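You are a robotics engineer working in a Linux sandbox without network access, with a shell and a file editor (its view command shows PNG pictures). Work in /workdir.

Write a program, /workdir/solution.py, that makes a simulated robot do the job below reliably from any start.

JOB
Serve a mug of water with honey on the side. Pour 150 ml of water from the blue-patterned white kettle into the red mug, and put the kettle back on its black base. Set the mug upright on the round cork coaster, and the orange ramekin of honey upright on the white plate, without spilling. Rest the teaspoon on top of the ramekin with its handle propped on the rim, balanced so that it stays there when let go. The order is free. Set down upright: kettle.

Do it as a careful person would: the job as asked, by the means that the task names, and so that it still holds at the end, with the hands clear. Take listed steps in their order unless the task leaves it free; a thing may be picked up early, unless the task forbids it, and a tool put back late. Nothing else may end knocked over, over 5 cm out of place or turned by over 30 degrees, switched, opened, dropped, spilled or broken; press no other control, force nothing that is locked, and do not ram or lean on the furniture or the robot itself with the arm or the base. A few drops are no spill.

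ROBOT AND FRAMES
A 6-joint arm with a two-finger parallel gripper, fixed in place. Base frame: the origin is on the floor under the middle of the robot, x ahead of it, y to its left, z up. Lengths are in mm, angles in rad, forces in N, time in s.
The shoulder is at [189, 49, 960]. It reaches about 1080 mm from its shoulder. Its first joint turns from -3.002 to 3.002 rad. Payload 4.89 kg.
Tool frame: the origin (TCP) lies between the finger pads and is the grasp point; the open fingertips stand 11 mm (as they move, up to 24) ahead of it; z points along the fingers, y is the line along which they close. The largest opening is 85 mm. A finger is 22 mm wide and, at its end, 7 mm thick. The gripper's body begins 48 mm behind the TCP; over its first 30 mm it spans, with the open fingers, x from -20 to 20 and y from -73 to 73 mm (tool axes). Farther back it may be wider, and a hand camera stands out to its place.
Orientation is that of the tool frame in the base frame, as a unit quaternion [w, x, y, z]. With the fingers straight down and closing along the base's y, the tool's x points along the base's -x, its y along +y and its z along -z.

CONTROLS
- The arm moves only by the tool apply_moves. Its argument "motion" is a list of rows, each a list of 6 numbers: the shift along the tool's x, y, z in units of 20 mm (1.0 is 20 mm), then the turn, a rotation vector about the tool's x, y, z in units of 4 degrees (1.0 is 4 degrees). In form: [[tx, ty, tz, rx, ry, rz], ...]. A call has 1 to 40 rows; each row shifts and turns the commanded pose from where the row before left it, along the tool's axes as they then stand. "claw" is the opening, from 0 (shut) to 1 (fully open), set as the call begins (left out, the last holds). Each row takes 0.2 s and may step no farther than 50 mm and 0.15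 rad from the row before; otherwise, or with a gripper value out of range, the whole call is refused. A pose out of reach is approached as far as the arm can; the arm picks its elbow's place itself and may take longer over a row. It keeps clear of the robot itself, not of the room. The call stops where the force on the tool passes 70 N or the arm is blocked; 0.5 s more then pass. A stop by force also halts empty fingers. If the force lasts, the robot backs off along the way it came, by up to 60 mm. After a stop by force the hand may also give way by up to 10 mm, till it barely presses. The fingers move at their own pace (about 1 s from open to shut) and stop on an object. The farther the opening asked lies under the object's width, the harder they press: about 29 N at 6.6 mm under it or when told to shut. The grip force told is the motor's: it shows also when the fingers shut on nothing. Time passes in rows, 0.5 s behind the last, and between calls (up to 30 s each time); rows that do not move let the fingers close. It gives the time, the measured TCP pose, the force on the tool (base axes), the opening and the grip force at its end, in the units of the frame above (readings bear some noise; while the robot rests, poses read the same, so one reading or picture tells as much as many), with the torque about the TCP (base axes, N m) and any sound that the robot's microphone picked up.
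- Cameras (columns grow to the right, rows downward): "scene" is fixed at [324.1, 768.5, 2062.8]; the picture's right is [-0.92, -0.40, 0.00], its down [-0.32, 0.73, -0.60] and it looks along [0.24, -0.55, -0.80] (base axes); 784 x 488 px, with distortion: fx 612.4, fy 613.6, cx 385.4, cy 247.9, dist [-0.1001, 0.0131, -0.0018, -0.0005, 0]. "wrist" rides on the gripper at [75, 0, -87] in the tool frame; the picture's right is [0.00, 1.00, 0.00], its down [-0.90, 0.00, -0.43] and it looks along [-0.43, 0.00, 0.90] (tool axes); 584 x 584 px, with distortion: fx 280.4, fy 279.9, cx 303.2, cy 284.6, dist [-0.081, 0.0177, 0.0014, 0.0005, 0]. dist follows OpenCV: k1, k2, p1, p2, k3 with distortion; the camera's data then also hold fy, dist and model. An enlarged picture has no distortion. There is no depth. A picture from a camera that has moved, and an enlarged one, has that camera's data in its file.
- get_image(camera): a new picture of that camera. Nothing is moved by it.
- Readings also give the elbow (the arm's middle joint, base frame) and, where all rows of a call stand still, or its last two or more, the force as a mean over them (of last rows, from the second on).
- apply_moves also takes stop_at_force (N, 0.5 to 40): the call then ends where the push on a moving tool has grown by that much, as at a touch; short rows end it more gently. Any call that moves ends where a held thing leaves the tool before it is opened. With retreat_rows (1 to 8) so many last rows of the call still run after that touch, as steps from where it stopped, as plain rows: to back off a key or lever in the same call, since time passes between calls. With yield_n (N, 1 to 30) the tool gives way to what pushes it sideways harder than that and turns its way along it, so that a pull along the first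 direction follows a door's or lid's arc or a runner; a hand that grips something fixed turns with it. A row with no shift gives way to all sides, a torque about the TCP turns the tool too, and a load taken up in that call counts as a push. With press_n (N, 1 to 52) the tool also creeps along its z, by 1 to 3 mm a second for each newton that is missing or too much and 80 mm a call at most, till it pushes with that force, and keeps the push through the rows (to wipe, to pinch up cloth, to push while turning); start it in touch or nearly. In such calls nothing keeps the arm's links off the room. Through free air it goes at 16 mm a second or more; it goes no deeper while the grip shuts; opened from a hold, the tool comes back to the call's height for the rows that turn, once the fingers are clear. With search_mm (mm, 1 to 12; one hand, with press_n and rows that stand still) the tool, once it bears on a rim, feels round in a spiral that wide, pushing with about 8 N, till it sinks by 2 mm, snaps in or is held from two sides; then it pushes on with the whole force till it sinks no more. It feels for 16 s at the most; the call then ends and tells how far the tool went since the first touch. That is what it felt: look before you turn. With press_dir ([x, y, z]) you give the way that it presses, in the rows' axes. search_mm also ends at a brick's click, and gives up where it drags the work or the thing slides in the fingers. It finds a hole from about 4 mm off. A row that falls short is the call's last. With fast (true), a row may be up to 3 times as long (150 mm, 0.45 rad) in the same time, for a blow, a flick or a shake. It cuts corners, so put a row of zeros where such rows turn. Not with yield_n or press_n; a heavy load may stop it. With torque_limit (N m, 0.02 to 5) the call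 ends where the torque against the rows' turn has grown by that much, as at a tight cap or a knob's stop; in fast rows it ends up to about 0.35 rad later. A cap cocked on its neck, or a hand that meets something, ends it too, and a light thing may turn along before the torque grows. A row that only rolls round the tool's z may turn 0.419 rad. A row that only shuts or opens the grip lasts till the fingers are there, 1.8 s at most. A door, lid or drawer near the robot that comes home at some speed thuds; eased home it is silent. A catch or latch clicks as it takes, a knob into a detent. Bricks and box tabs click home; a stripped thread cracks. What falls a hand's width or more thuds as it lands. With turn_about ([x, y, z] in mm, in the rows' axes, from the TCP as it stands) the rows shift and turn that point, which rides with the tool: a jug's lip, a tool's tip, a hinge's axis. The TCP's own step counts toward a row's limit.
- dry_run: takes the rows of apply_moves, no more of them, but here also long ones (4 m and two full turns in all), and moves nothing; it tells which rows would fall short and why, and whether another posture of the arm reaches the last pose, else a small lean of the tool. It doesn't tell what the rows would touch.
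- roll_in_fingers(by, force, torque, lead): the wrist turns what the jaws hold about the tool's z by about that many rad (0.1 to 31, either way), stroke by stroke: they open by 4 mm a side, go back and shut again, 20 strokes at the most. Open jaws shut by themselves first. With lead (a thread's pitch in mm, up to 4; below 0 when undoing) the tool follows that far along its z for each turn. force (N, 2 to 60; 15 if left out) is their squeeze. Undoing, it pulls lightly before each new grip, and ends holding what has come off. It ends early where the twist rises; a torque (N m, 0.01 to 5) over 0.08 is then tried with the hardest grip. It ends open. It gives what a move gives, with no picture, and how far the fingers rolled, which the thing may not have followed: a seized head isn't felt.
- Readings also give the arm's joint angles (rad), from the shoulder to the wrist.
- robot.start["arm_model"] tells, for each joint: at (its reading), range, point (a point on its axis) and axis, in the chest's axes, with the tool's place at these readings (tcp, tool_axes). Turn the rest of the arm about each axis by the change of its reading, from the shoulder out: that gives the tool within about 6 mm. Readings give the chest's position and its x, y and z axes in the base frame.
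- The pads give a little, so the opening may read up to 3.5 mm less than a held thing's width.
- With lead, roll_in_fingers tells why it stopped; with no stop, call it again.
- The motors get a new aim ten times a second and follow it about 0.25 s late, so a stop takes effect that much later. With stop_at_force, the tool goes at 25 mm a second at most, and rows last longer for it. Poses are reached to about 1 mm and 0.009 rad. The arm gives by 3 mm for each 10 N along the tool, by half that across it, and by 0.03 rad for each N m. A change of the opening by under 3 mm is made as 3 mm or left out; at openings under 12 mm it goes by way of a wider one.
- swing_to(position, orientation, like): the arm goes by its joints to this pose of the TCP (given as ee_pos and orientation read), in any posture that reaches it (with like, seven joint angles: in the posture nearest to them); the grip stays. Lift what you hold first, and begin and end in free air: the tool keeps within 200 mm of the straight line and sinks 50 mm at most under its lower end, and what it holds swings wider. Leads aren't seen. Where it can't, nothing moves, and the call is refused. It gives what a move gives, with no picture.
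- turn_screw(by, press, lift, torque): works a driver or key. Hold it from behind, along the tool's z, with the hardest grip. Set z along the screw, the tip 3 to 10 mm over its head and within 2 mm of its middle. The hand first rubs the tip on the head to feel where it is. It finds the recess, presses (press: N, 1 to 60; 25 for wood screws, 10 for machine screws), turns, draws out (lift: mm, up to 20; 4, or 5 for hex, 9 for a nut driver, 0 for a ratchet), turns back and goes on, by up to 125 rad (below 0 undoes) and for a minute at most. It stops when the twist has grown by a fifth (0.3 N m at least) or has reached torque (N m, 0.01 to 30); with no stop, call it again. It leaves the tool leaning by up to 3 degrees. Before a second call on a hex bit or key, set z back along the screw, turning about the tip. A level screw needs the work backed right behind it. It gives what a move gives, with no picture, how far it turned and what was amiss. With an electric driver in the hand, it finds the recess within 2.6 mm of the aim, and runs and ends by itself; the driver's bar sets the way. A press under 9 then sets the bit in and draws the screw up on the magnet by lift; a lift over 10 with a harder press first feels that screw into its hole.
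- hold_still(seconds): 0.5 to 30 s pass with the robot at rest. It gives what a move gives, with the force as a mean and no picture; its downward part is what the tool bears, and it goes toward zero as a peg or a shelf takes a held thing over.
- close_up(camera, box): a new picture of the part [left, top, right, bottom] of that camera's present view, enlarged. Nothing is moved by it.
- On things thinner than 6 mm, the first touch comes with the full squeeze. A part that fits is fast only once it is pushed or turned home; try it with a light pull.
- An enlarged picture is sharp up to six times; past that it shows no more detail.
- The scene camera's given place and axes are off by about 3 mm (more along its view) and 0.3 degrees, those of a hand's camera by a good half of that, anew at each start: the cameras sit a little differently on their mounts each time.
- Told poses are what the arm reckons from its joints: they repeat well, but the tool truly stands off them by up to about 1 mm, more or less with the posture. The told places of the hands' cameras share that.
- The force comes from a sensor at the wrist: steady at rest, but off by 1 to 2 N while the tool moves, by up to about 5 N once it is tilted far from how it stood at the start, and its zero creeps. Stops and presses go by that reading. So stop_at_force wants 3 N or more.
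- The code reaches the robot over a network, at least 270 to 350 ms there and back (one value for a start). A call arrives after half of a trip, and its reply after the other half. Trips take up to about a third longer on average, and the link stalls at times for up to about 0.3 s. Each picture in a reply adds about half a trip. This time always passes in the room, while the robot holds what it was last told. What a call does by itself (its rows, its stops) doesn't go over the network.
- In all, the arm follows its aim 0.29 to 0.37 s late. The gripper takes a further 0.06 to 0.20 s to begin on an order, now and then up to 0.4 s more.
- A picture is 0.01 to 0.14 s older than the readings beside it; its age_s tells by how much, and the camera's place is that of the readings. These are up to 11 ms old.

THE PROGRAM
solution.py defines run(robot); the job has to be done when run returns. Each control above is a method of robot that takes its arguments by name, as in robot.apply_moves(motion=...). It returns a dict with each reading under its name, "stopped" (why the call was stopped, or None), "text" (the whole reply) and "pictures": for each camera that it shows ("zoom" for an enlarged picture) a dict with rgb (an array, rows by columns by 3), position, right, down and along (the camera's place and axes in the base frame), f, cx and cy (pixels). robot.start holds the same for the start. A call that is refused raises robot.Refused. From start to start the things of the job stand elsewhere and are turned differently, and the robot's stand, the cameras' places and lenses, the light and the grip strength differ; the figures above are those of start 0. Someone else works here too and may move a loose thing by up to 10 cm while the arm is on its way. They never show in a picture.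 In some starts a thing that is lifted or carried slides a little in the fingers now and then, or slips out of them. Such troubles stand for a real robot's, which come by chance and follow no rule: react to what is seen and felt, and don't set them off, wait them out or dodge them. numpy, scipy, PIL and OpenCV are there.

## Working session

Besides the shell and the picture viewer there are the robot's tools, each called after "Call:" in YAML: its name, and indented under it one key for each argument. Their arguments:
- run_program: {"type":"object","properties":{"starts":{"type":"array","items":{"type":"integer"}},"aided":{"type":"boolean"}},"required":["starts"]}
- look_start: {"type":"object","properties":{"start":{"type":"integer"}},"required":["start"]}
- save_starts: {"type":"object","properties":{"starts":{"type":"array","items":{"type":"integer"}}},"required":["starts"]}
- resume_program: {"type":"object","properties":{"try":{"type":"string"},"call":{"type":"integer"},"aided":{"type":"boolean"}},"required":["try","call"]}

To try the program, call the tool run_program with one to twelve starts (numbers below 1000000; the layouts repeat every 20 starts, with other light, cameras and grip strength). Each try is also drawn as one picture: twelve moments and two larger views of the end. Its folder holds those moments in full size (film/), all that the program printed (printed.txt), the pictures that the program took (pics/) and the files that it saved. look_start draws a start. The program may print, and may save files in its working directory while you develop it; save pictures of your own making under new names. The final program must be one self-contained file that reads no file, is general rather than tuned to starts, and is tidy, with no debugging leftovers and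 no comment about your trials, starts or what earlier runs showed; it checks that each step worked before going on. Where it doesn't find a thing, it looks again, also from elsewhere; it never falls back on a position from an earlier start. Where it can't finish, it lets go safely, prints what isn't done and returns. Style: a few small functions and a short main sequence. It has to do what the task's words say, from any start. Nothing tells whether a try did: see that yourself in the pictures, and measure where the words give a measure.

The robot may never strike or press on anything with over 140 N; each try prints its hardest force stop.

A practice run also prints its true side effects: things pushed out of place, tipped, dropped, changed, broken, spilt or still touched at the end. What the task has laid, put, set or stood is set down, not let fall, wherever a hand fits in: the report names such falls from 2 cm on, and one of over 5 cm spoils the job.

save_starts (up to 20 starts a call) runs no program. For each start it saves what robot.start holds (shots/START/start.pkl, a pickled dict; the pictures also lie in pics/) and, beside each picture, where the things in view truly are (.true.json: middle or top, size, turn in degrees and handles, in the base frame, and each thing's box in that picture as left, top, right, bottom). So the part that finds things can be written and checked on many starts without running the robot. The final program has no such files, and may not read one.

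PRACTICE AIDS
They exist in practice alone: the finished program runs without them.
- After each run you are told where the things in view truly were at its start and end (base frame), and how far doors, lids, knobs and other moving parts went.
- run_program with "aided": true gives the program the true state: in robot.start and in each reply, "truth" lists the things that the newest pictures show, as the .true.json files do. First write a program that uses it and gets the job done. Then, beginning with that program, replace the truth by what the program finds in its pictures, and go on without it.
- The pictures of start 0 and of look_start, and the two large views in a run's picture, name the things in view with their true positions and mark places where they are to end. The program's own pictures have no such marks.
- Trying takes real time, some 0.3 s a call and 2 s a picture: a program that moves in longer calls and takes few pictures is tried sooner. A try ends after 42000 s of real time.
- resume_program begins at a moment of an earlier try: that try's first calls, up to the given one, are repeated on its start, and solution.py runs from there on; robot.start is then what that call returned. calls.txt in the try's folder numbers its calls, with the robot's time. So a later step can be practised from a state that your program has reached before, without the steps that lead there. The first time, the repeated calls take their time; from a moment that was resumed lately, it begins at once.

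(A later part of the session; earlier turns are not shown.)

```bash
cd /workdir && python3 dev/mock.py slip | grep -v '^Done' | cut -c1-250; python3 dev/mock.py v slip | grep -E 'take_kettle:None  |return_kettle:kettle  |peek:base  |pour:kettle  ' | cut -c1-150
```

```text
0 time 293 calls 126 pics 62 ml 157 plan 2s take_kettle:None[r2,1,8] peek:mug[r0,3,0]
1 time 296 calls 125 pics 61 ml 157 plan 4s look_at:coaster[r16,3,0] take_kettle:None[r2,1,8] peek:mug[r0,3,0]
2 time 276 calls 115 pics 59 ml 157 plan 4s take_kettle:None[r2,1,8] peek:mug[r0,3,3]
3 time 291 calls 126 pics 62 ml 157 plan 3s take_kettle:None[r2,1,8] peek:mug[r0,3,8]
Trouble: there is no clear way
Trouble: there is no clear way
Trouble: there is no clear way
Trouble: there is no clear way
Trouble: there is no clear way
Trouble: there is no clear way
Trouble: there is no clear way
Trouble: there is no clear way
Trouble: there is no clear way
Trouble: there is no clear way
Trouble: there is no clear way
Trouble: there is no clear way
Trouble: there is no clear way
Trouble: there is no clear way
Trouble: there is no clear way
Trouble: there is no clear way
Trouble: there is no clear way
Trouble: there is no clear way
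Trouble: there is no clear way
Trouble: there is no clear way
Not done: water in the mug, kettle on its base; mug on the coaster; ramekin on the plate; spoon on the ramekin
4 time 129 calls 59 pics 54 ml 0 plan 1s take_kettle:None[r2,1,8]
Trouble: there is no clear way
Trouble: there is no clear way
Trouble: there is no clear way
Trouble: there is no clear way
Trouble: there is no clear way
Trouble: there is no clear way
Trouble: there is no clear way
Trouble: there is no clear way
Trouble: there is no clear way
Trouble: there is no clear way
Trouble: there is no clear way
Trouble: there is no clear way
Trouble: there is no clear way
Trouble: there is no clear way
Trouble: there is no clear way
Trouble: there is no clear way
Trouble: there is no clear way
Trouble: there is no clear way
Trouble: there is no clear way
Trouble: there is no clear way
Not done: water in the mug, kettle on its base; mug on the coaster; ramekin on the plate; spoon on the ramekin
5 time 129 calls 59 pics 54 ml 0 plan 1s take_kettle:None[r2,1,8]
6 time 289 calls 126 pics 62 ml 157 plan 4s take_kettle:None[r2,1,8] peek:mug[r0,3,0]
Trouble: there is no clear way
Trouble: there is no clear way
Trouble: there is no clear way
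Trouble: there is no clear way
Trouble: there is no clear way
Trouble: there is no clear way
Trouble: there is no clear way
Trouble: there is no clear way
Trouble: there is no clear way
Trouble: there is no clear way
Trouble: there is no clear way
Trouble: there is no clear way
Trouble: there is no clear way
Trouble: there is no clear way
Trouble: there is no clear way
Trouble: there is no clear way
Trouble: there is no clear way
Trouble: there is no clear way
Trouble: there is no clear way
Trouble: there is no clear way
Not done: water in the mug, kettle on its base; mug on the coaster; ramekin on the plate; spoon on the ramekin
7 time 130 calls 59 pics 54 ml 0 plan 2s take_kettle:None[r2,1,8]
8 time 270 calls 114 pics 58 ml 157 plan 3s take_kettle:None[r2,1,8] peek:mug[r0,3,0] <lambda>:None[r0,1,8]
Trouble: there is no clear way
Trouble: there is no clear way
Trouble: there is no clear way
Trouble: there is no clear way
Trouble: there is no clear way
Trouble: there is no clear way
Trouble: there is no clear way
Trouble: there is no clear way
Trouble: there is no clear way
Trouble: there is no clear way
Trouble: there is no clear way
Trouble: there is no clear way
Trouble: there is no clear way
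Trouble: there is no clear way
Trouble: there is no clear way
Trouble: there is no clear way
Trouble: there is no clear way
Trouble: there is no clear way
Trouble: there is no clear way
Trouble: there is no clear way
Not done: water in the mug, kettle on its base; mug on the coaster; ramekin on the plate; spoon on the ramekin
9 time 134 calls 59 pics 54 ml 0 plan 2s take_kettle:None[r2,1,8]
10 time 301 calls 129 pics 65 ml 157 plan 4s take_kettle:None[r2,1,8] peek:mug[r0,3,13]
11 time 295 calls 126 pics 62 ml 157 plan 4s take_kettle:None[r2,1,8] peek:mug[r0,3,0] look_at:ramekin[r12,3,3]
Trouble: there is no clear way
Trouble: there is no clear way
Trouble: there is no clear way
Trouble: there is no clear way
Trouble: there is no clear way
Trouble: there is no clear way
Trouble: there is no clear way
Trouble: there is no clear way
Trouble: there is no clear way
Trouble: there is no clear way
Trouble: there is no clear way
Trouble: there is no clear way
Trouble: there is no clear way
Trouble: there is no clear way
Trouble: there is no clear way
Trouble: there is no clear way
Trouble: there is no clear way
Trouble: there is no clear way
Trouble: there is no clear way
Trouble: there is no clear way
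Not done: water in the mug, kettle on its base; mug on the coaster; ramekin on the plate; spoon on the ramekin
12 time 133 calls 59 pics 54 ml 0 plan 4s take_kettle:None[r2,1,8]
13 time 294 calls 126 pics 62 ml 157 plan 3s take_kettle:None[r2,1,8] peek:mug[r0,3,0]
Trouble: there is no clear way
Trouble: there is no clear way
Trouble: there is no clear way
Trouble: there is no clear way
Trouble: there is no clear way
Trouble: there is no clear way
Trouble: there is no clear way
Trouble: there is no clear way
Trouble: there is no clear way
Trouble: there is no clear way
Trouble: there is no clear way
Trouble: there is no clear way
Trouble: there is no clear way
Trouble: there is no clear way
Trouble: there is no clear way
Trouble: there is no clear way
Trouble: there is no clear way
Trouble: there is no clear way
Trouble: there is no clear way
Trouble: there is no clear way
Not done: water in the mug, kettle on its base; mug on the coaster; ramekin on the plate; spoon on the ramekin
14 time 134 calls 59 pics 54 ml 0 plan 4s take_kettle:None[r2,1,8]
Trouble: there is no clear way
Trouble: there is no clear way
Trouble: there is no clear way
Trouble: there is no clear way
Trouble: there is no clear way
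Trouble: there is no clear way
Trouble: there is no clear way
Trouble: there is no clear way
Trouble: there is no clear way
Trouble: there is no clear way
Trouble: there is no clear way
Trouble: there is no clear way
Trouble: there is no clear way
Trouble: there is no clear way
Trouble: there is no clear way
Trouble: there is no clear way
Trouble: there is no clear way
Trouble: there is no clear way
Trouble: there is no clear way
Trouble: there is no clear way
Not done: water in the mug, kettle on its base; mug on the coaster; ramekin on the plate; spoon on the ramekin
15 time 132 calls 59 pics 54 ml 0 plan 2s take_kettle:None[r2,1,8]
Trouble: there is no clear way
Trouble: there is no clear way
Trouble: there is no clear way
Trouble: there is no clear way
Trouble: there is no clear way
Trouble: there is no clear way
Trouble: there is no clear way
Trouble: there is no clear way
Trouble: there is no clear way
Trouble: there is no clear way
Trouble: there is no clear way
Trouble: there is no clear way
Trouble: there is no clear way
Trouble: there is no clear way
Trouble: there is no clear way
Trouble: there is no clear way
Trouble: there is no clear way
Trouble: there is no clear way
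Trouble: there is no clear way
Trouble: there is no clear way
Not done: water in the mug, kettle on its base; mug on the coaster; ramekin on the plate; spoon on the ramekin
16 time 131 calls 59 pics 54 ml 0 plan 2s take_kettle:None[r2,1,8]
17 time 293 calls 126 pics 62 ml 157 plan 4s take_kettle:None[r2,1,8] peek:mug[r0,3,0]
18 time 297 calls 126 pics 62 ml 157 plan 5s look_at:coaster[r16,3,5] take_kettle:None[r2,1,8] peek:mug[r0,3,0]
Trouble: there is no clear way
Trouble: there is no clear way
Trouble: there is no clear way
Trouble: there is no clear way
Trouble: there is no clear way
Trouble: there is no clear way
Trouble: there is no clear way
Trouble: there is no clear way
Trouble: there is no clear way
Trouble: there is no clear way
Trouble: there is no clear way
Trouble: there is no clear way
Trouble: there is no clear way
Trouble: there is no clear way
Trouble: there is no clear way
Trouble: there is no clear way
Trouble: there is no clear way
Trouble: there is no clear way
Trouble: there is no clear way
Trouble: there is no clear way
Not done: water in the mug, kettle on its base; mug on the coaster; ramekin on the plate; spoon on the ramekin
19 time 126 calls 59 pics 54 ml 0 plan 2s take_kettle:None[r2,1,8]
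    78.1 take_kettle:None       rank 2 route 1 (z 1047) risk 8.5  to [ 879.   -65.2 1047. ]  q [-0.1  0.7  1.3  0.4 -2.2  0.6]  0.3s
   105.7 pour:kettle            rank 1 route 1 (z 1231) risk 0.0  to [ 634.9   40.3 1230.7]  q [-0.3 -0.2  1.9  0.1 -1.3  0.3]  0.1s
   192.5 peek:base              rank 3 route 1 (z 1155) risk 0.0  to [ 662.5   14.3 1155. ]  q [-0.6  0.   1.9  0.3 -0.5  0. ]  0.1s
   198.3 return_kettle:kettle   rank 0 route 1 (z 1155) risk 0.0  to [ 957.9  -58.7 1155.3]  q [-0.   0.9  0.5 -0.1 -2.4  0.1]  0.0s
    81.9 take_kettle:None       rank 2 route 1 (z 1047) risk 8.5  to [ 915.  -100.2 1047. ]  q [-0.1  0.7  1.2  0.3 -2.1  0.6]  0.2s
   109.5 pour:kettle            rank 1 route 1 (z 1231) risk 0.0  to [ 670.9    5.3 1230.7]  q [-0.4 -0.1  1.8  0.1 -1.2  0.3]  0.1s
   196.3 peek:base              rank 3 route 1 (z 1155) risk 0.0  to [ 698.5  -20.7 1155. ]  q [-0.6  0.1  1.8  0.3 -0.5  0. ]  0.1s
   201.7 return_kettle:kettle   rank 1 route 1 (z 1155) risk 0.0  to [ 997.2 -102.7 1155.3]  q [-0.1  1.   0.4 -0.2 -2.2  0.1]  0.1s
    62.3 take_kettle:None       rank 2 route 1 (z 1047) risk 8.5  to [ 915.   -29.2 1047. ]  q [-0.   0.8  1.1  0.3 -2.2  0.6]  0.2s
    90.1 pour:kettle            rank 1 route 1 (z 1231) risk 0.0  to [ 655.5   77.5 1230.7]  q [-0.2 -0.1  1.8  0.1 -1.4  0.3]  0.1s
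   176.9 peek:base              rank 3 route 1 (z 1155) risk 0.0  to [ 698.5   50.3 1155. ]  q [-0.5  0.1  1.8  0.3 -0.6  0. ]  0.1s
   181.9 return_kettle:kettle   rank 2 route 1 (z 1155) risk 0.0  to [1001.6  -40.2 1155.3]  q [-0.1  0.9  0.5 -0.1 -2.1  0.1]  0.1s
    79.7 take_kettle:None       rank 2 route 1 (z 1047) risk 8.5  to [ 879.     5.8 1047. ]  q [ 0.   0.7  1.3  0.4 -2.3  0.6]  0.2s
   107.3 pour:kettle            rank 1 route 1 (z 1231) risk 0.0  to [ 634.9  111.3 1230.7]  q [-0.1 -0.1  1.9  0.1 -1.5  0.3]  0.1s
   194.1 peek:base              rank 3 route 1 (z 1155) risk 0.0  to [ 662.5   85.3 1155. ]  q [-0.4 -0.   1.9  0.3 -0.7  0. ]  0.1s
   199.9 return_kettle:kettle   rank 0 route 1 (z 1155) risk 0.0  to [ 957.9   12.3 1155.3]  q [ 0.1  1.   0.3 -0.2 -2.5  0.1]  0.0s
    77.3 take_kettle:None       rank 2 route 1 (z 1047) risk 8.5  to [ 950.   -64.2 1047. ]  q [-0.1  0.8  1.   0.3 -2.2  0.6]  0.2s
    95.9 peek:base              rank 0 route 1 (z 1158) risk 0.0  to [ 851.7  120.4 1157.6]  q [-0.   0.4  1.4  0.2 -1.6  0.3]  0.0s
    97.7 peek:base              rank 0 route 1 (z 1158) risk 0.0  to [ 851.7  120.4 1157.6]  q [-0.   0.4  1.4  0.2 -1.6  0.3]  0.0s
    99.5 peek:base              rank 0 route 1 (z 1158) risk 0.0  to [ 851.7  120.4 1157.6]  q [-0.   0.4  1.4  0.2 -1.6  0.3]  0.0s
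   101.3 peek:base              rank 0 route 1 (z 1158) risk 0.0  to [ 851.7  120.4 1157.6]  q [-0.   0.4  1.4  0.2 -1.6  0.3]  0.0s
   103.1 peek:base              rank 0 route 1 (z 1158) risk 0.0  to [ 851.7  120.4 1157.6]  q [-0.   0.4  1.4  0.2 -1.6  0.3]  0.0s
   104.9 peek:base              rank 0 route 1 (z 1158) risk 0.0  to [ 851.7  120.4 1157.6]  q [-0.   0.4  1.4  0.2 -1.6  0.3]  0.0s
   106.7 peek:base              rank 0 route 1 (z 1158) risk 0.0  to [ 851.7  120.4 1157.6]  q [-0.   0.4  1.4  0.2 -1.6  0.3]  0.0s
   108.5 peek:base              rank 0 route 1 (z 1158) risk 0.0  to [ 851.7  120.4 1157.6]  q [-0.   0.4  1.4  0.2 -1.6  0.3]  0.0s
   110.3 peek:base              rank 0 route 1 (z 1158) risk 0.0  to [ 851.7  120.4 1157.6]  q [-0.   0.4  1.4  0.2 -1.6  0.3]  0.0s
   112.1 peek:base              rank 0 route 1 (z 1158) risk 0.0  to [ 851.7  120.4 1157.6]  q [-0.   0.4  1.4  0.2 -1.6  0.3]  0.0s
   113.9 peek:base              rank 0 route 1 (z 1158) risk 0.0  to [ 851.7  120.4 1157.6]  q [-0.   0.4  1.4  0.2 -1.6  0.3]  0.0s
   115.7 peek:base              rank 0 route 1 (z 1158) risk 0.0  to [ 851.7  120.4 1157.6]  q [-0.   0.4  1.4  0.2 -1.6  0.3]  0.0s
   117.5 peek:base              rank 0 route 1 (z 1158) risk 0.0  to [ 851.7  120.4 1157.6]  q [-0.   0.4  1.4  0.2 -1.6  0.3]  0.0s
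   119.3 peek:base              rank 0 route 1 (z 1158) risk 0.0  to [ 851.7  120.4 1157.6]  q [-0.   0.4  1.4  0.2 -1.6  0.3]  0.0s
   121.1 peek:base              rank 0 route 1 (z 1158) risk 0.0  to [ 851.7  120.4 1157.6]  q [-0.   0.4  1.4  0.2 -1.6  0.3]  0.0s
   122.9 peek:base              rank 0 route 1 (z 1158) risk 0.0  to [ 851.7  120.4 1157.6]  q [-0.   0.4  1.4  0.2 -1.6  0.3]  0.0s
   124.7 peek:base              rank 0 route 1 (z 1158) risk 0.0  to [ 851.7  120.4 1157.6]  q [-0.   0.4  1.4  0.2 -1.6  0.3]  0.0s
   126.5 peek:base              rank 0 route 1 (z 1158) risk 0.0  to [ 851.7  120.4 1157.6]  q [-0.   0.4  1.4  0.2 -1.6  0.3]  0.0s
   128.3 peek:base              rank 0 route 1 (z 1158) risk 0.0  to [ 851.7  120.4 1157.6]  q [-0.   0.4  1.4  0.2 -1.6  0.3]  0.0s
    76.7 take_kettle:None       rank 2 route 1 (z 1047) risk 8.5  to [ 950.   -64.2 1047. ]  q [-0.1  0.8  1.   0.3 -2.2  0.6]  0.2s
    95.3 peek:base              rank 0 route 1 (z 1158) risk 0.0  to [ 851.7  120.4 1157.6]  q [-0.   0.4  1.4  0.2 -1.6  0.3]  0.0s
    97.1 peek:base              rank 0 route 1 (z 1158) risk 0.0  to [ 851.7  120.4 1157.6]  q [-0.   0.4  1.4  0.2 -1.6  0.3]  0.0s
    98.9 peek:base              rank 0 route 1 (z 1158) risk 0.0  to [ 851.7  120.4 1157.6]  q [-0.   0.4  1.4  0.2 -1.6  0.3]  0.0s
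   100.7 peek:base              rank 0 route 1 (z 1158) risk 0.0  to [ 851.7  120.4 1157.6]  q [-0.   0.4  1.4  0.2 -1.6  0.3]  0.0s
   102.5 peek:base              rank 0 route 1 (z 1158) risk 0.0  to [ 851.7  120.4 1157.6]  q [-0.   0.4  1.4  0.2 -1.6  0.3]  0.0s
   104.3 peek:base              rank 0 route 1 (z 1158) risk 0.0  to [ 851.7  120.4 1157.6]  q [-0.   0.4  1.4  0.2 -1.6  0.3]  0.0s
   106.1 peek:base              rank 0 route 1 (z 1158) risk 0.0  to [ 851.7  120.4 1157.6]  q [-0.   0.4  1.4  0.2 -1.6  0.3]  0.0s
   107.9 peek:base              rank 0 route 1 (z 1158) risk 0.0  to [ 851.7  120.4 1157.6]  q [-0.   0.4  1.4  0.2 -1.6  0.3]  0.0s
   109.7 peek:base              rank 0 route 1 (z 1158) risk 0.0  to [ 851.7  120.4 1157.6]  q [-0.   0.4  1.4  0.2 -1.6  0.3]  0.0s
   111.5 peek:base              rank 0 route 1 (z 1158) risk 0.0  to [ 851.7  120.4 1157.6]  q [-0.   0.4  1.4  0.2 -1.6  0.3]  0.0s
   113.3 peek:base              rank 0 route 1 (z 1158) risk 0.0  to [ 851.7  120.4 1157.6]  q [-0.   0.4  1.4  0.2 -1.6  0.3]  0.0s
   115.1 peek:base              rank 0 route 1 (z 1158) risk 0.0  to [ 851.7  120.4 1157.6]  q [-0.   0.4  1.4  0.2 -1.6  0.3]  0.0s
   116.9 peek:base              rank 0 route 1 (z 1158) risk 0.0  to [ 851.7  120.4 1157.6]  q [-0.   0.4  1.4  0.2 -1.6  0.3]  0.0s
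   118.7 peek:base              rank 0 route 1 (z 1158) risk 0.0  to [ 851.7  120.4 1157.6]  q [-0.   0.4  1.4  0.2 -1.6  0.3]  0.0s
< truncated lines 261-321 >
...route 1 (z 1155) risk 0.0  to [ 957.9  -57.7 1155.3]  q [-0.   0.9  0.5 -0.1 -2.4  0.1]  0.0s
    80.5 take_kettle:None       rank 2 route 1 (z 1047) risk 8.5  to [ 950.   -64.2 1047. ]  q [-0.1  0.8  1.   0.3 -2.2  0.6]  0.2s
    99.7 peek:base              rank 1 route 1 (z 1158) risk 0.0  to [ 820.1   49.8 1157.6]  q [-0.3  0.3  1.5  0.3 -1.1  0.3]  0.0s
   101.5 peek:base              rank 1 route 1 (z 1158) risk 0.0  to [ 820.1   49.8 1157.6]  q [-0.3  0.3  1.5  0.3 -1.1  0.3]  0.0s
   103.3 peek:base              rank 1 route 1 (z 1158) risk 0.0  to [ 820.1   49.8 1157.6]  q [-0.3  0.3  1.5  0.3 -1.1  0.3]  0.0s
   105.1 peek:base              rank 1 route 1 (z 1158) risk 0.0  to [ 820.1   49.8 1157.6]  q [-0.3  0.3  1.5  0.3 -1.1  0.3]  0.0s
   106.9 peek:base              rank 1 route 1 (z 1158) risk 0.0  to [ 820.1   49.8 1157.6]  q [-0.3  0.3  1.5  0.3 -1.1  0.3]  0.0s
   108.7 peek:base              rank 1 route 1 (z 1158) risk 0.0  to [ 820.1   49.8 1157.6]  q [-0.3  0.3  1.5  0.3 -1.1  0.3]  0.0s
   110.5 peek:base              rank 1 route 1 (z 1158) risk 0.0  to [ 820.1   49.8 1157.6]  q [-0.3  0.3  1.5  0.3 -1.1  0.3]  0.0s
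   112.3 peek:base              rank 1 route 1 (z 1158) risk 0.0  to [ 820.1   49.8 1157.6]  q [-0.3  0.3  1.5  0.3 -1.1  0.3]  0.0s
   114.1 peek:base              rank 1 route 1 (z 1158) risk 0.0  to [ 820.1   49.8 1157.6]  q [-0.3  0.3  1.5  0.3 -1.1  0.3]  0.0s
   115.9 peek:base              rank 1 route 1 (z 1158) risk 0.0  to [ 820.1   49.8 1157.6]  q [-0.3  0.3  1.5  0.3 -1.1  0.3]  0.0s
   117.7 peek:base              rank 1 route 1 (z 1158) risk 0.0  to [ 820.1   49.8 1157.6]  q [-0.3  0.3  1.5  0.3 -1.1  0.3]  0.0s
   119.5 peek:base              rank 1 route 1 (z 1158) risk 0.0  to [ 820.1   49.8 1157.6]  q [-0.3  0.3  1.5  0.3 -1.1  0.3]  0.0s
   121.3 peek:base              rank 1 route 1 (z 1158) risk 0.0  to [ 820.1   49.8 1157.6]  q [-0.3  0.3  1.5  0.3 -1.1  0.3]  0.0s
   123.1 peek:base              rank 1 route 1 (z 1158) risk 0.0  to [ 820.1   49.8 1157.6]  q [-0.3  0.3  1.5  0.3 -1.1  0.3]  0.0s
   124.9 peek:base              rank 1 route 1 (z 1158) risk 0.0  to [ 820.1   49.8 1157.6]  q [-0.3  0.3  1.5  0.3 -1.1  0.3]  0.0s
   126.7 peek:base              rank 1 route 1 (z 1158) risk 0.0  to [ 820.1   49.8 1157.6]  q [-0.3  0.3  1.5  0.3 -1.1  0.3]  0.0s
   128.5 peek:base              rank 1 route 1 (z 1158) risk 0.0  to [ 820.1   49.8 1157.6]  q [-0.3  0.3  1.5  0.3 -1.1  0.3]  0.0s
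   130.3 peek:base              rank 1 route 1 (z 1158) risk 0.0  to [ 820.1   49.8 1157.6]  q [-0.3  0.3  1.5  0.3 -1.1  0.3]  0.0s
   132.1 peek:base              rank 1 route 1 (z 1158) risk 0.0  to [ 820.1   49.8 1157.6]  q [-0.3  0.3  1.5  0.3 -1.1  0.3]  0.0s
    78.5 take_kettle:None       rank 2 route 1 (z 1047) risk 8.5  to [ 879.   -64.2 1047. ]  q [-0.1  0.7  1.3  0.4 -2.2  0.6]  0.3s
   105.7 pour:kettle            rank 3 route 1 (z 1231) risk 0.0  to [ 570.9   67.1 1230.7]  q [-0.  -0.3  1.9  0.1 -1.8  0.3]  0.1s
   193.3 peek:base              rank 3 route 1 (z 1155) risk 0.0  to [ 662.5   15.3 1155. ]  q [-0.6  0.   1.9  0.3 -0.5  0. ]  0.2s
   199.1 return_kettle:kettle   rank 0 route 1 (z 1155) risk 0.0  to [ 957.9  -57.7 1155.3]  q [-0.   0.9  0.5 -0.1 -2.4  0.1]  0.0s
    81.9 take_kettle:None       rank 2 route 1 (z 1047) risk 8.4  to [ 950.     5.8 1047. ]  q [ 0.   0.9  0.9  0.2 -2.3  0.6]  0.2s
   100.5 peek:base              rank 0 route 1 (z 1158) risk 0.0  to [ 851.7  190.4 1157.6]  q [ 0.1  0.5  1.3  0.2 -1.8  0.3]  0.0s
   102.3 peek:base              rank 0 route 1 (z 1158) risk 0.0  to [ 851.7  190.4 1157.6]  q [ 0.1  0.5  1.3  0.2 -1.8  0.3]  0.0s
   104.1 peek:base              rank 0 route 1 (z 1158) risk 0.0  to [ 851.7  190.4 1157.6]  q [ 0.1  0.5  1.3  0.2 -1.8  0.3]  0.0s
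   105.9 peek:base              rank 0 route 1 (z 1158) risk 0.0  to [ 851.7  190.4 1157.6]  q [ 0.1  0.5  1.3  0.2 -1.8  0.3]  0.0s
   107.7 peek:base              rank 0 route 1 (z 1158) risk 0.0  to [ 851.7  190.4 1157.6]  q [ 0.1  0.5  1.3  0.2 -1.8  0.3]  0.0s
   109.5 peek:base              rank 0 route 1 (z 1158) risk 0.0  to [ 851.7  190.4 1157.6]  q [ 0.1  0.5  1.3  0.2 -1.8  0.3]  0.0s
   111.3 peek:base              rank 0 route 1 (z 1158) risk 0.0  to [ 851.7  190.4 1157.6]  q [ 0.1  0.5  1.3  0.2 -1.8  0.3]  0.0s
   113.1 peek:base              rank 0 route 1 (z 1158) risk 0.0  to [ 851.7  190.4 1157.6]  q [ 0.1  0.5  1.3  0.2 -1.8  0.3]  0.0s
   114.9 peek:base              rank 0 route 1 (z 1158) risk 0.0  to [ 851.7  190.4 1157.6]  q [ 0.1  0.5  1.3  0.2 -1.8  0.3]  0.0s
   116.7 peek:base              rank 0 route 1 (z 1158) risk 0.0  to [ 851.7  190.4 1157.6]  q [ 0.1  0.5  1.3  0.2 -1.8  0.3]  0.0s
   118.5 peek:base              rank 0 route 1 (z 1158) risk 0.0  to [ 851.7  190.4 1157.6]  q [ 0.1  0.5  1.3  0.2 -1.8  0.3]  0.0s
   120.3 peek:base              rank 0 route 1 (z 1158) risk 0.0  to [ 851.7  190.4 1157.6]  q [ 0.1  0.5  1.3  0.2 -1.8  0.3]  0.0s
   122.1 peek:base              rank 0 route 1 (z 1158) risk 0.0  to [ 851.7  190.4 1157.6]  q [ 0.1  0.5  1.3  0.2 -1.8  0.3]  0.0s
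   123.9 peek:base              rank 0 route 1 (z 1158) risk 0.0  to [ 851.7  190.4 1157.6]  q [ 0.1  0.5  1.3  0.2 -1.8  0.3]  0.0s
   125.7 peek:base              rank 0 route 1 (z 1158) risk 0.0  to [ 851.7  190.4 1157.6]  q [ 0.1  0.5  1.3  0.2 -1.8  0.3]  0.0s
   127.5 peek:base              rank 0 route 1 (z 1158) risk 0.0  to [ 851.7  190.4 1157.6]  q [ 0.1  0.5  1.3  0.2 -1.8  0.3]  0.0s
   129.3 peek:base              rank 0 route 1 (z 1158) risk 0.0  to [ 851.7  190.4 1157.6]  q [ 0.1  0.5  1.3  0.2 -1.8  0.3]  0.0s
   131.1 peek:base              rank 0 route 1 (z 1158) risk 0.0  to [ 851.7  190.4 1157.6]  q [ 0.1  0.5  1.3  0.2 -1.8  0.3]  0.0s
   132.9 peek:base              rank 0 route 1 (z 1158) risk 0.0  to [ 851.7  190.4 1157.6]  q [ 0.1  0.5  1.3  0.2 -1.8  0.3]  0.0s
    80.3 take_kettle:None       rank 2 route 1 (z 1047) risk 8.4  to [ 950.     5.8 1047. ]  q [ 0.   0.9  0.9  0.2 -2.3  0.6]  0.2s
    98.9 peek:base              rank 0 route 1 (z 1158) risk 0.0  to [ 851.7  190.4 1157.6]  q [ 0.1  0.5  1.3  0.2 -1.7  0.3]  0.0s
   100.7 peek:base              rank 0 route 1 (z 1158) risk 0.0  to [ 851.7  190.4 1157.6]  q [ 0.1  0.5  1.3  0.2 -1.7  0.3]  0.0s
   102.5 peek:base              rank 0 route 1 (z 1158) risk 0.0  to [ 851.7  190.4 1157.6]  q [ 0.1  0.5  1.3  0.2 -1.7  0.3]  0.0s
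   104.3 peek:base              rank 0 route 1 (z 1158) risk 0.0  to [ 851.7  190.4 1157.6]  q [ 0.1  0.5  1.3  0.2 -1.7  0.3]  0.0s
   106.1 peek:base              rank 0 route 1 (z 1158) risk 0.0  to [ 851.7  190.4 1157.6]  q [ 0.1  0.5  1.3  0.2 -1.7  0.3]  0.0s
   107.9 peek:base              rank 0 route 1 (z 1158) risk 0.0  to [ 851.7  190.4 1157.6]  q [ 0.1  0.5  1.3  0.2 -1.7  0.3]  0.0s
   109.7 peek:base              rank 0 route 1 (z 1158) risk 0.0  to [ 851.7  190.4 1157.6]  q [ 0.1  0.5  1.3  0.2 -1.7  0.3]  0.0s
   111.5 peek:base              rank 0 route 1 (z 1158) risk 0.0  to [ 851.7  190.4 1157.6]  q [ 0.1  0.5  1.3  0.2 -1.7  0.3]  0.0s
   113.3 peek:base              rank 0 route 1 (z 1158) risk 0.0  to [ 851.7  190.4 1157.6]  q [ 0.1  0.5  1.3  0.2 -1.7  0.3]  0.0s
   115.1 peek:base              rank 0 route 1 (z 1158) risk 0.0  to [ 851.7  190.4 1157.6]  q [ 0.1  0.5  1.3  0.2 -1.7  0.3]  0.0s
   116.9 peek:base              rank 0 route 1 (z 1158) risk 0.0  to [ 851.7  190.4 1157.6]  q [ 0.1  0.5  1.3  0.2 -1.7  0.3]  0.0s
   118.7 peek:base              rank 0 route 1 (z 1158) risk 0.0  to [ 851.7  190.4 1157.6]  q [ 0.1  0.5  1.3  0.2 -1.7  0.3]  0.0s
   120.5 peek:base              rank 0 route 1 (z 1158) risk 0.0  to [ 851.7  190.4 1157.6]  q [ 0.1  0.5  1.3  0.2 -1.7  0.3]  0.0s
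   122.3 peek:base              rank 0 route 1 (z 1158) risk 0.0  to [ 851.7  190.4 1157.6]  q [ 0.1  0.5  1.3  0.2 -1.7  0.3]  0.0s
   124.1 peek:base              rank 0 route 1 (z 1158) risk 0.0  to [ 851.7  190.4 1157.6]  q [ 0.1  0.5  1.3  0.2 -1.7  0.3]  0.0s
   125.9 peek:base              rank 0 route 1 (z 1158) risk 0.0  to [ 851.7  190.4 1157.6]  q [ 0.1  0.5  1.3  0.2 -1.7  0.3]  0.0s
   127.7 peek:base              rank 0 route 1 (z 1158) risk 0.0  to [ 851.7  190.4 1157.6]  q [ 0.1  0.5  1.3  0.2 -1.7  0.3]  0.0s
   129.5 peek:base              rank 0 route 1 (z 1158) risk 0.0  to [ 851.7  190.4 1157.6]  q [ 0.1  0.5  1.3  0.2 -1.7  0.3]  0.0s
   131.3 peek:base              rank 0 route 1 (z 1158) risk 0.0  to [ 851.7  190.4 1157.6]  q [ 0.1  0.5  1.3  0.2 -1.7  0.3]  0.0s
    79.5 take_kettle:None       rank 2 route 1 (z 1047) risk 8.5  to [ 950.   -64.2 1047. ]  q [-0.1  0.8  1.   0.3 -2.2  0.6]  0.2s
    98.1 peek:base              rank 0 route 1 (z 1158) risk 0.0  to [ 851.7  120.4 1157.6]  q [-0.   0.4  1.4  0.2 -1.6  0.3]  0.0s
    99.9 peek:base              rank 0 route 1 (z 1158) risk 0.0  to [ 851.7  120.4 1157.6]  q [-0.   0.4  1.4  0.2 -1.6  0.3]  0.0s
   101.7 peek:base              rank 0 route 1 (z 1158) risk 0.0  to [ 851.7  120.4 1157.6]  q [-0.   0.4  1.4  0.2 -1.6  0.3]  0.0s
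   103.5 peek:base              rank 0 route 1 (z 1158) risk 0.0  to [ 851.7  120.4 1157.6]  q [-0.   0.4  1.4  0.2 -1.6  0.3]  0.0s
   105.3 peek:base              rank 0 route 1 (z 1158) risk 0.0  to [ 851.7  120.4 1157.6]  q [-0.   0.4  1.4  0.2 -1.6  0.3]  0.0s
   107.1 peek:base              rank 0 route 1 (z 1158) risk 0.0  to [ 851.7  120.4 1157.6]  q [-0.   0.4  1.4  0.2 -1.6  0.3]  0.0s
   108.9 peek:base              rank 0 route 1 (z 1158) risk 0.0  to [ 851.7  120.4 1157.6]  q [-0.   0.4  1.4  0.2 -1.6  0.3]  0.0s
   110.7 peek:base              rank 0 route 1 (z 1158) risk 0.0  to [ 851.7  120.4 1157.6]  q [-0.   0.4  1.4  0.2 -1.6  0.3]  0.0s
   112.5 peek:base              rank 0 route 1 (z 1158) risk 0.0  to [ 851.7  120.4 1157.6]  q [-0.   0.4  1.4  0.2 -1.6  0.3]  0.0s
   114.3 peek:base              rank 0 route 1 (z 1158) risk 0.0  to [ 851.7  120.4 1157.6]  q [-0.   0.4  1.4  0.2 -1.6  0.3]  0.0s
   116.1 peek:base              rank 0 route 1 (z 1158) risk 0.0  to [ 851.7  120.4 1157.6]  q [-0.   0.4  1.4  0.2 -1.6  0.3]  0.0s
   117.9 peek:base              rank 0 route 1 (z 1158) risk 0.0  to [ 851.7  120.4 1157.6]  q [-0.   0.4  1.4  0.2 -1.6  0.3]  0.0s
   119.7 peek:base              rank 0 route 1 (z 1158) risk 0.0  to [ 851.7  120.4 1157.6]  q [-0.   0.4  1.4  0.2 -1.6  0.3]  0.0s
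   121.5 peek:base              rank 0 route 1 (z 1158) risk 0.0  to [ 851.7  120.4 1157.6]  q [-0.   0.4  1.4  0.2 -1.6  0.3]  0.0s
   123.3 peek:base              rank 0 route 1 (z 1158) risk 0.0  to [ 851.7  120.4 1157.6]  q [-0.   0.4  1.4  0.2 -1.6  0.3]  0.0s
   125.1 peek:base              rank 0 route 1 (z 1158) risk 0.0  to [ 851.7  120.4 1157.6]  q [-0.   0.4  1.4  0.2 -1.6  0.3]  0.0s
   126.9 peek:base              rank 0 route 1 (z 1158) risk 0.0  to [ 851.7  120.4 1157.6]  q [-0.   0.4  1.4  0.2 -1.6  0.3]  0.0s
   128.7 peek:base              rank 0 route 1 (z 1158) risk 0.0  to [ 851.7  120.4 1157.6]  q [-0.   0.4  1.4  0.2 -1.6  0.3]  0.0s
   130.5 peek:base              rank 0 route 1 (z 1158) risk 0.0  to [ 851.7  120.4 1157.6]  q [-0.   0.4  1.4  0.2 -1.6  0.3]  0.0s
    78.3 take_kettle:None       rank 2 route 1 (z 1047) risk 8.5  to [ 879.   -65.2 1047. ]  q [-0.1  0.7  1.3  0.4 -2.1  0.6]  0.3s
   105.9 pour:kettle            rank 1 route 1 (z 1231) risk 0.0  to [ 634.9   40.3 1230.7]  q [-0.3 -0.2  1.9  0.1 -1.3  0.3]  0.1s
   192.7 peek:base              rank 3 route 1 (z 1155) risk 0.0  to [ 662.5   14.3 1155. ]  q [-0.6  0.   1.9  0.3 -0.5  0. ]  0.1s
   198.5 return_kettle:kettle   rank 0 route 1 (z 1155) risk 0.0  to [ 957.9  -58.7 1155.3]  q [-0.   0.9  0.5 -0.1 -2.4  0.1]  0.0s
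    83.7 take_kettle:None       rank 2 route 1 (z 1047) risk 8.5  to [ 915.  -100.2 1047. ]  q [-0.1  0.7  1.2  0.3 -2.1  0.6]  0.2s
   110.9 pour:kettle            rank 3 route 1 (z 1231) risk 0.0  to [ 606.9   31.1 1230.7]  q [-0.1 -0.2  1.9  0.1 -1.7  0.3]  0.1s
   198.5 peek:base              rank 3 route 1 (z 1155) risk 0.0  to [ 698.5  -20.7 1155. ]  q [-0.6  0.1  1.8  0.3 -0.5  0. ]  0.1s
   203.9 return_kettle:kettle   rank 1 route 1 (z 1155) risk 0.0  to [ 997.2 -102.7 1155.3]  q [-0.1  1.   0.4 -0.2 -2.2  0.1]  0.1s
    74.5 take_kettle:None       rank 2 route 1 (z 1047) risk 8.4  to [ 950.     5.8 1047. ]  q [ 0.   0.9  0.9  0.2 -2.3  0.6]  0.2s
    93.1 peek:base              rank 0 route 1 (z 1158) risk 0.0  to [ 851.7  190.4 1157.6]  q [ 0.1  0.5  1.3  0.2 -1.8  0.3]  0.0s
    94.9 peek:base              rank 0 route 1 (z 1158) risk 0.0  to [ 851.7  190.4 1157.6]  q [ 0.1  0.5  1.3  0.2 -1.8  0.3]  0.0s
    96.7 peek:base              rank 0 route 1 (z 1158) risk 0.0  to [ 851.7  190.4 1157.6]  q [ 0.1  0.5  1.3  0.2 -1.8  0.3]  0.0s
    98.5 peek:base              rank 0 route 1 (z 1158) risk 0.0  to [ 851.7  190.4 1157.6]  q [ 0.1  0.5  1.3  0.2 -1.8  0.3]  0.0s
   100.3 peek:base              rank 0 route 1 (z 1158) risk 0.0  to [ 851.7  190.4 1157.6]  q [ 0.1  0.5  1.3  0.2 -1.8  0.3]  0.0s
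   102.1 peek:base              rank 0 route 1 (z 1158) risk 0.0  to [ 851.7  190.4 1157.6]  q [ 0.1  0.5  1.3  0.2 -1.8  0.3]  0.0s
   103.9 peek:base              rank 0 route 1 (z 1158) risk 0.0  to [ 851.7  190.4 1157.6]  q [ 0.1  0.5  1.3  0.2 -1.8  0.3]  0.0s
   105.7 peek:base              rank 0 route 1 (z 1158) risk 0.0  to [ 851.7  190.4 1157.6]  q [ 0.1  0.5  1.3  0.2 -1.8  0.3]  0.0s
   107.5 peek:base              rank 0 route 1 (z 1158) risk 0.0  to [ 851.7  190.4 1157.6]  q [ 0.1  0.5  1.3  0.2 -1.8  0.3]  0.0s
   109.3 peek:base              rank 0 route 1 (z 1158) risk 0.0  to [ 851.7  190.4 1157.6]  q [ 0.1  0.5  1.3  0.2 -1.8  0.3]  0.0s
   111.1 peek:base              rank 0 route 1 (z 1158) risk 0.0  to [ 851.7  190.4 1157.6]  q [ 0.1  0.5  1.3  0.2 -1.8  0.3]  0.0s
   112.9 peek:base              rank 0 route 1 (z 1158) risk 0.0  to [ 851.7  190.4 1157.6]  q [ 0.1  0.5  1.3  0.2 -1.8  0.3]  0.0s
   114.7 peek:base              rank 0 route 1 (z 1158) risk 0.0  to [ 851.7  190.4 1157.6]  q [ 0.1  0.5  1.3  0.2 -1.8  0.3]  0.0s
   116.5 peek:base              rank 0 route 1 (z 1158) risk 0.0  to [ 851.7  190.4 1157.6]  q [ 0.1  0.5  1.3  0.2 -1.8  0.3]  0.0s
   118.3 peek:base              rank 0 route 1 (z 1158) risk 0.0  to [ 851.7  190.4 1157.6]  q [ 0.1  0.5  1.3  0.2 -1.8  0.3]  0.0s
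   120.1 peek:base              rank 0 route 1 (z 1158) risk 0.0  to [ 851.7  190.4 1157.6]  q [ 0.1  0.5  1.3  0.2 -1.8  0.3]  0.0s
   121.9 peek:base              rank 0 route 1 (z 1158) risk 0.0  to [ 851.7  190.4 1157.6]  q [ 0.1  0.5  1.3  0.2 -1.8  0.3]  0.0s
   123.7 peek:base              rank 0 route 1 (z 1158) risk 0.0  to [ 851.7  190.4 1157.6]  q [ 0.1  0.5  1.3  0.2 -1.8  0.3]  0.0s
   125.5 peek:base              rank 0 route 1 (z 1158) risk 0.0  to [ 851.7  190.4 1157.6]  q [ 0.1  0.5  1.3  0.2 -1.8  0.3]  0.0s
```

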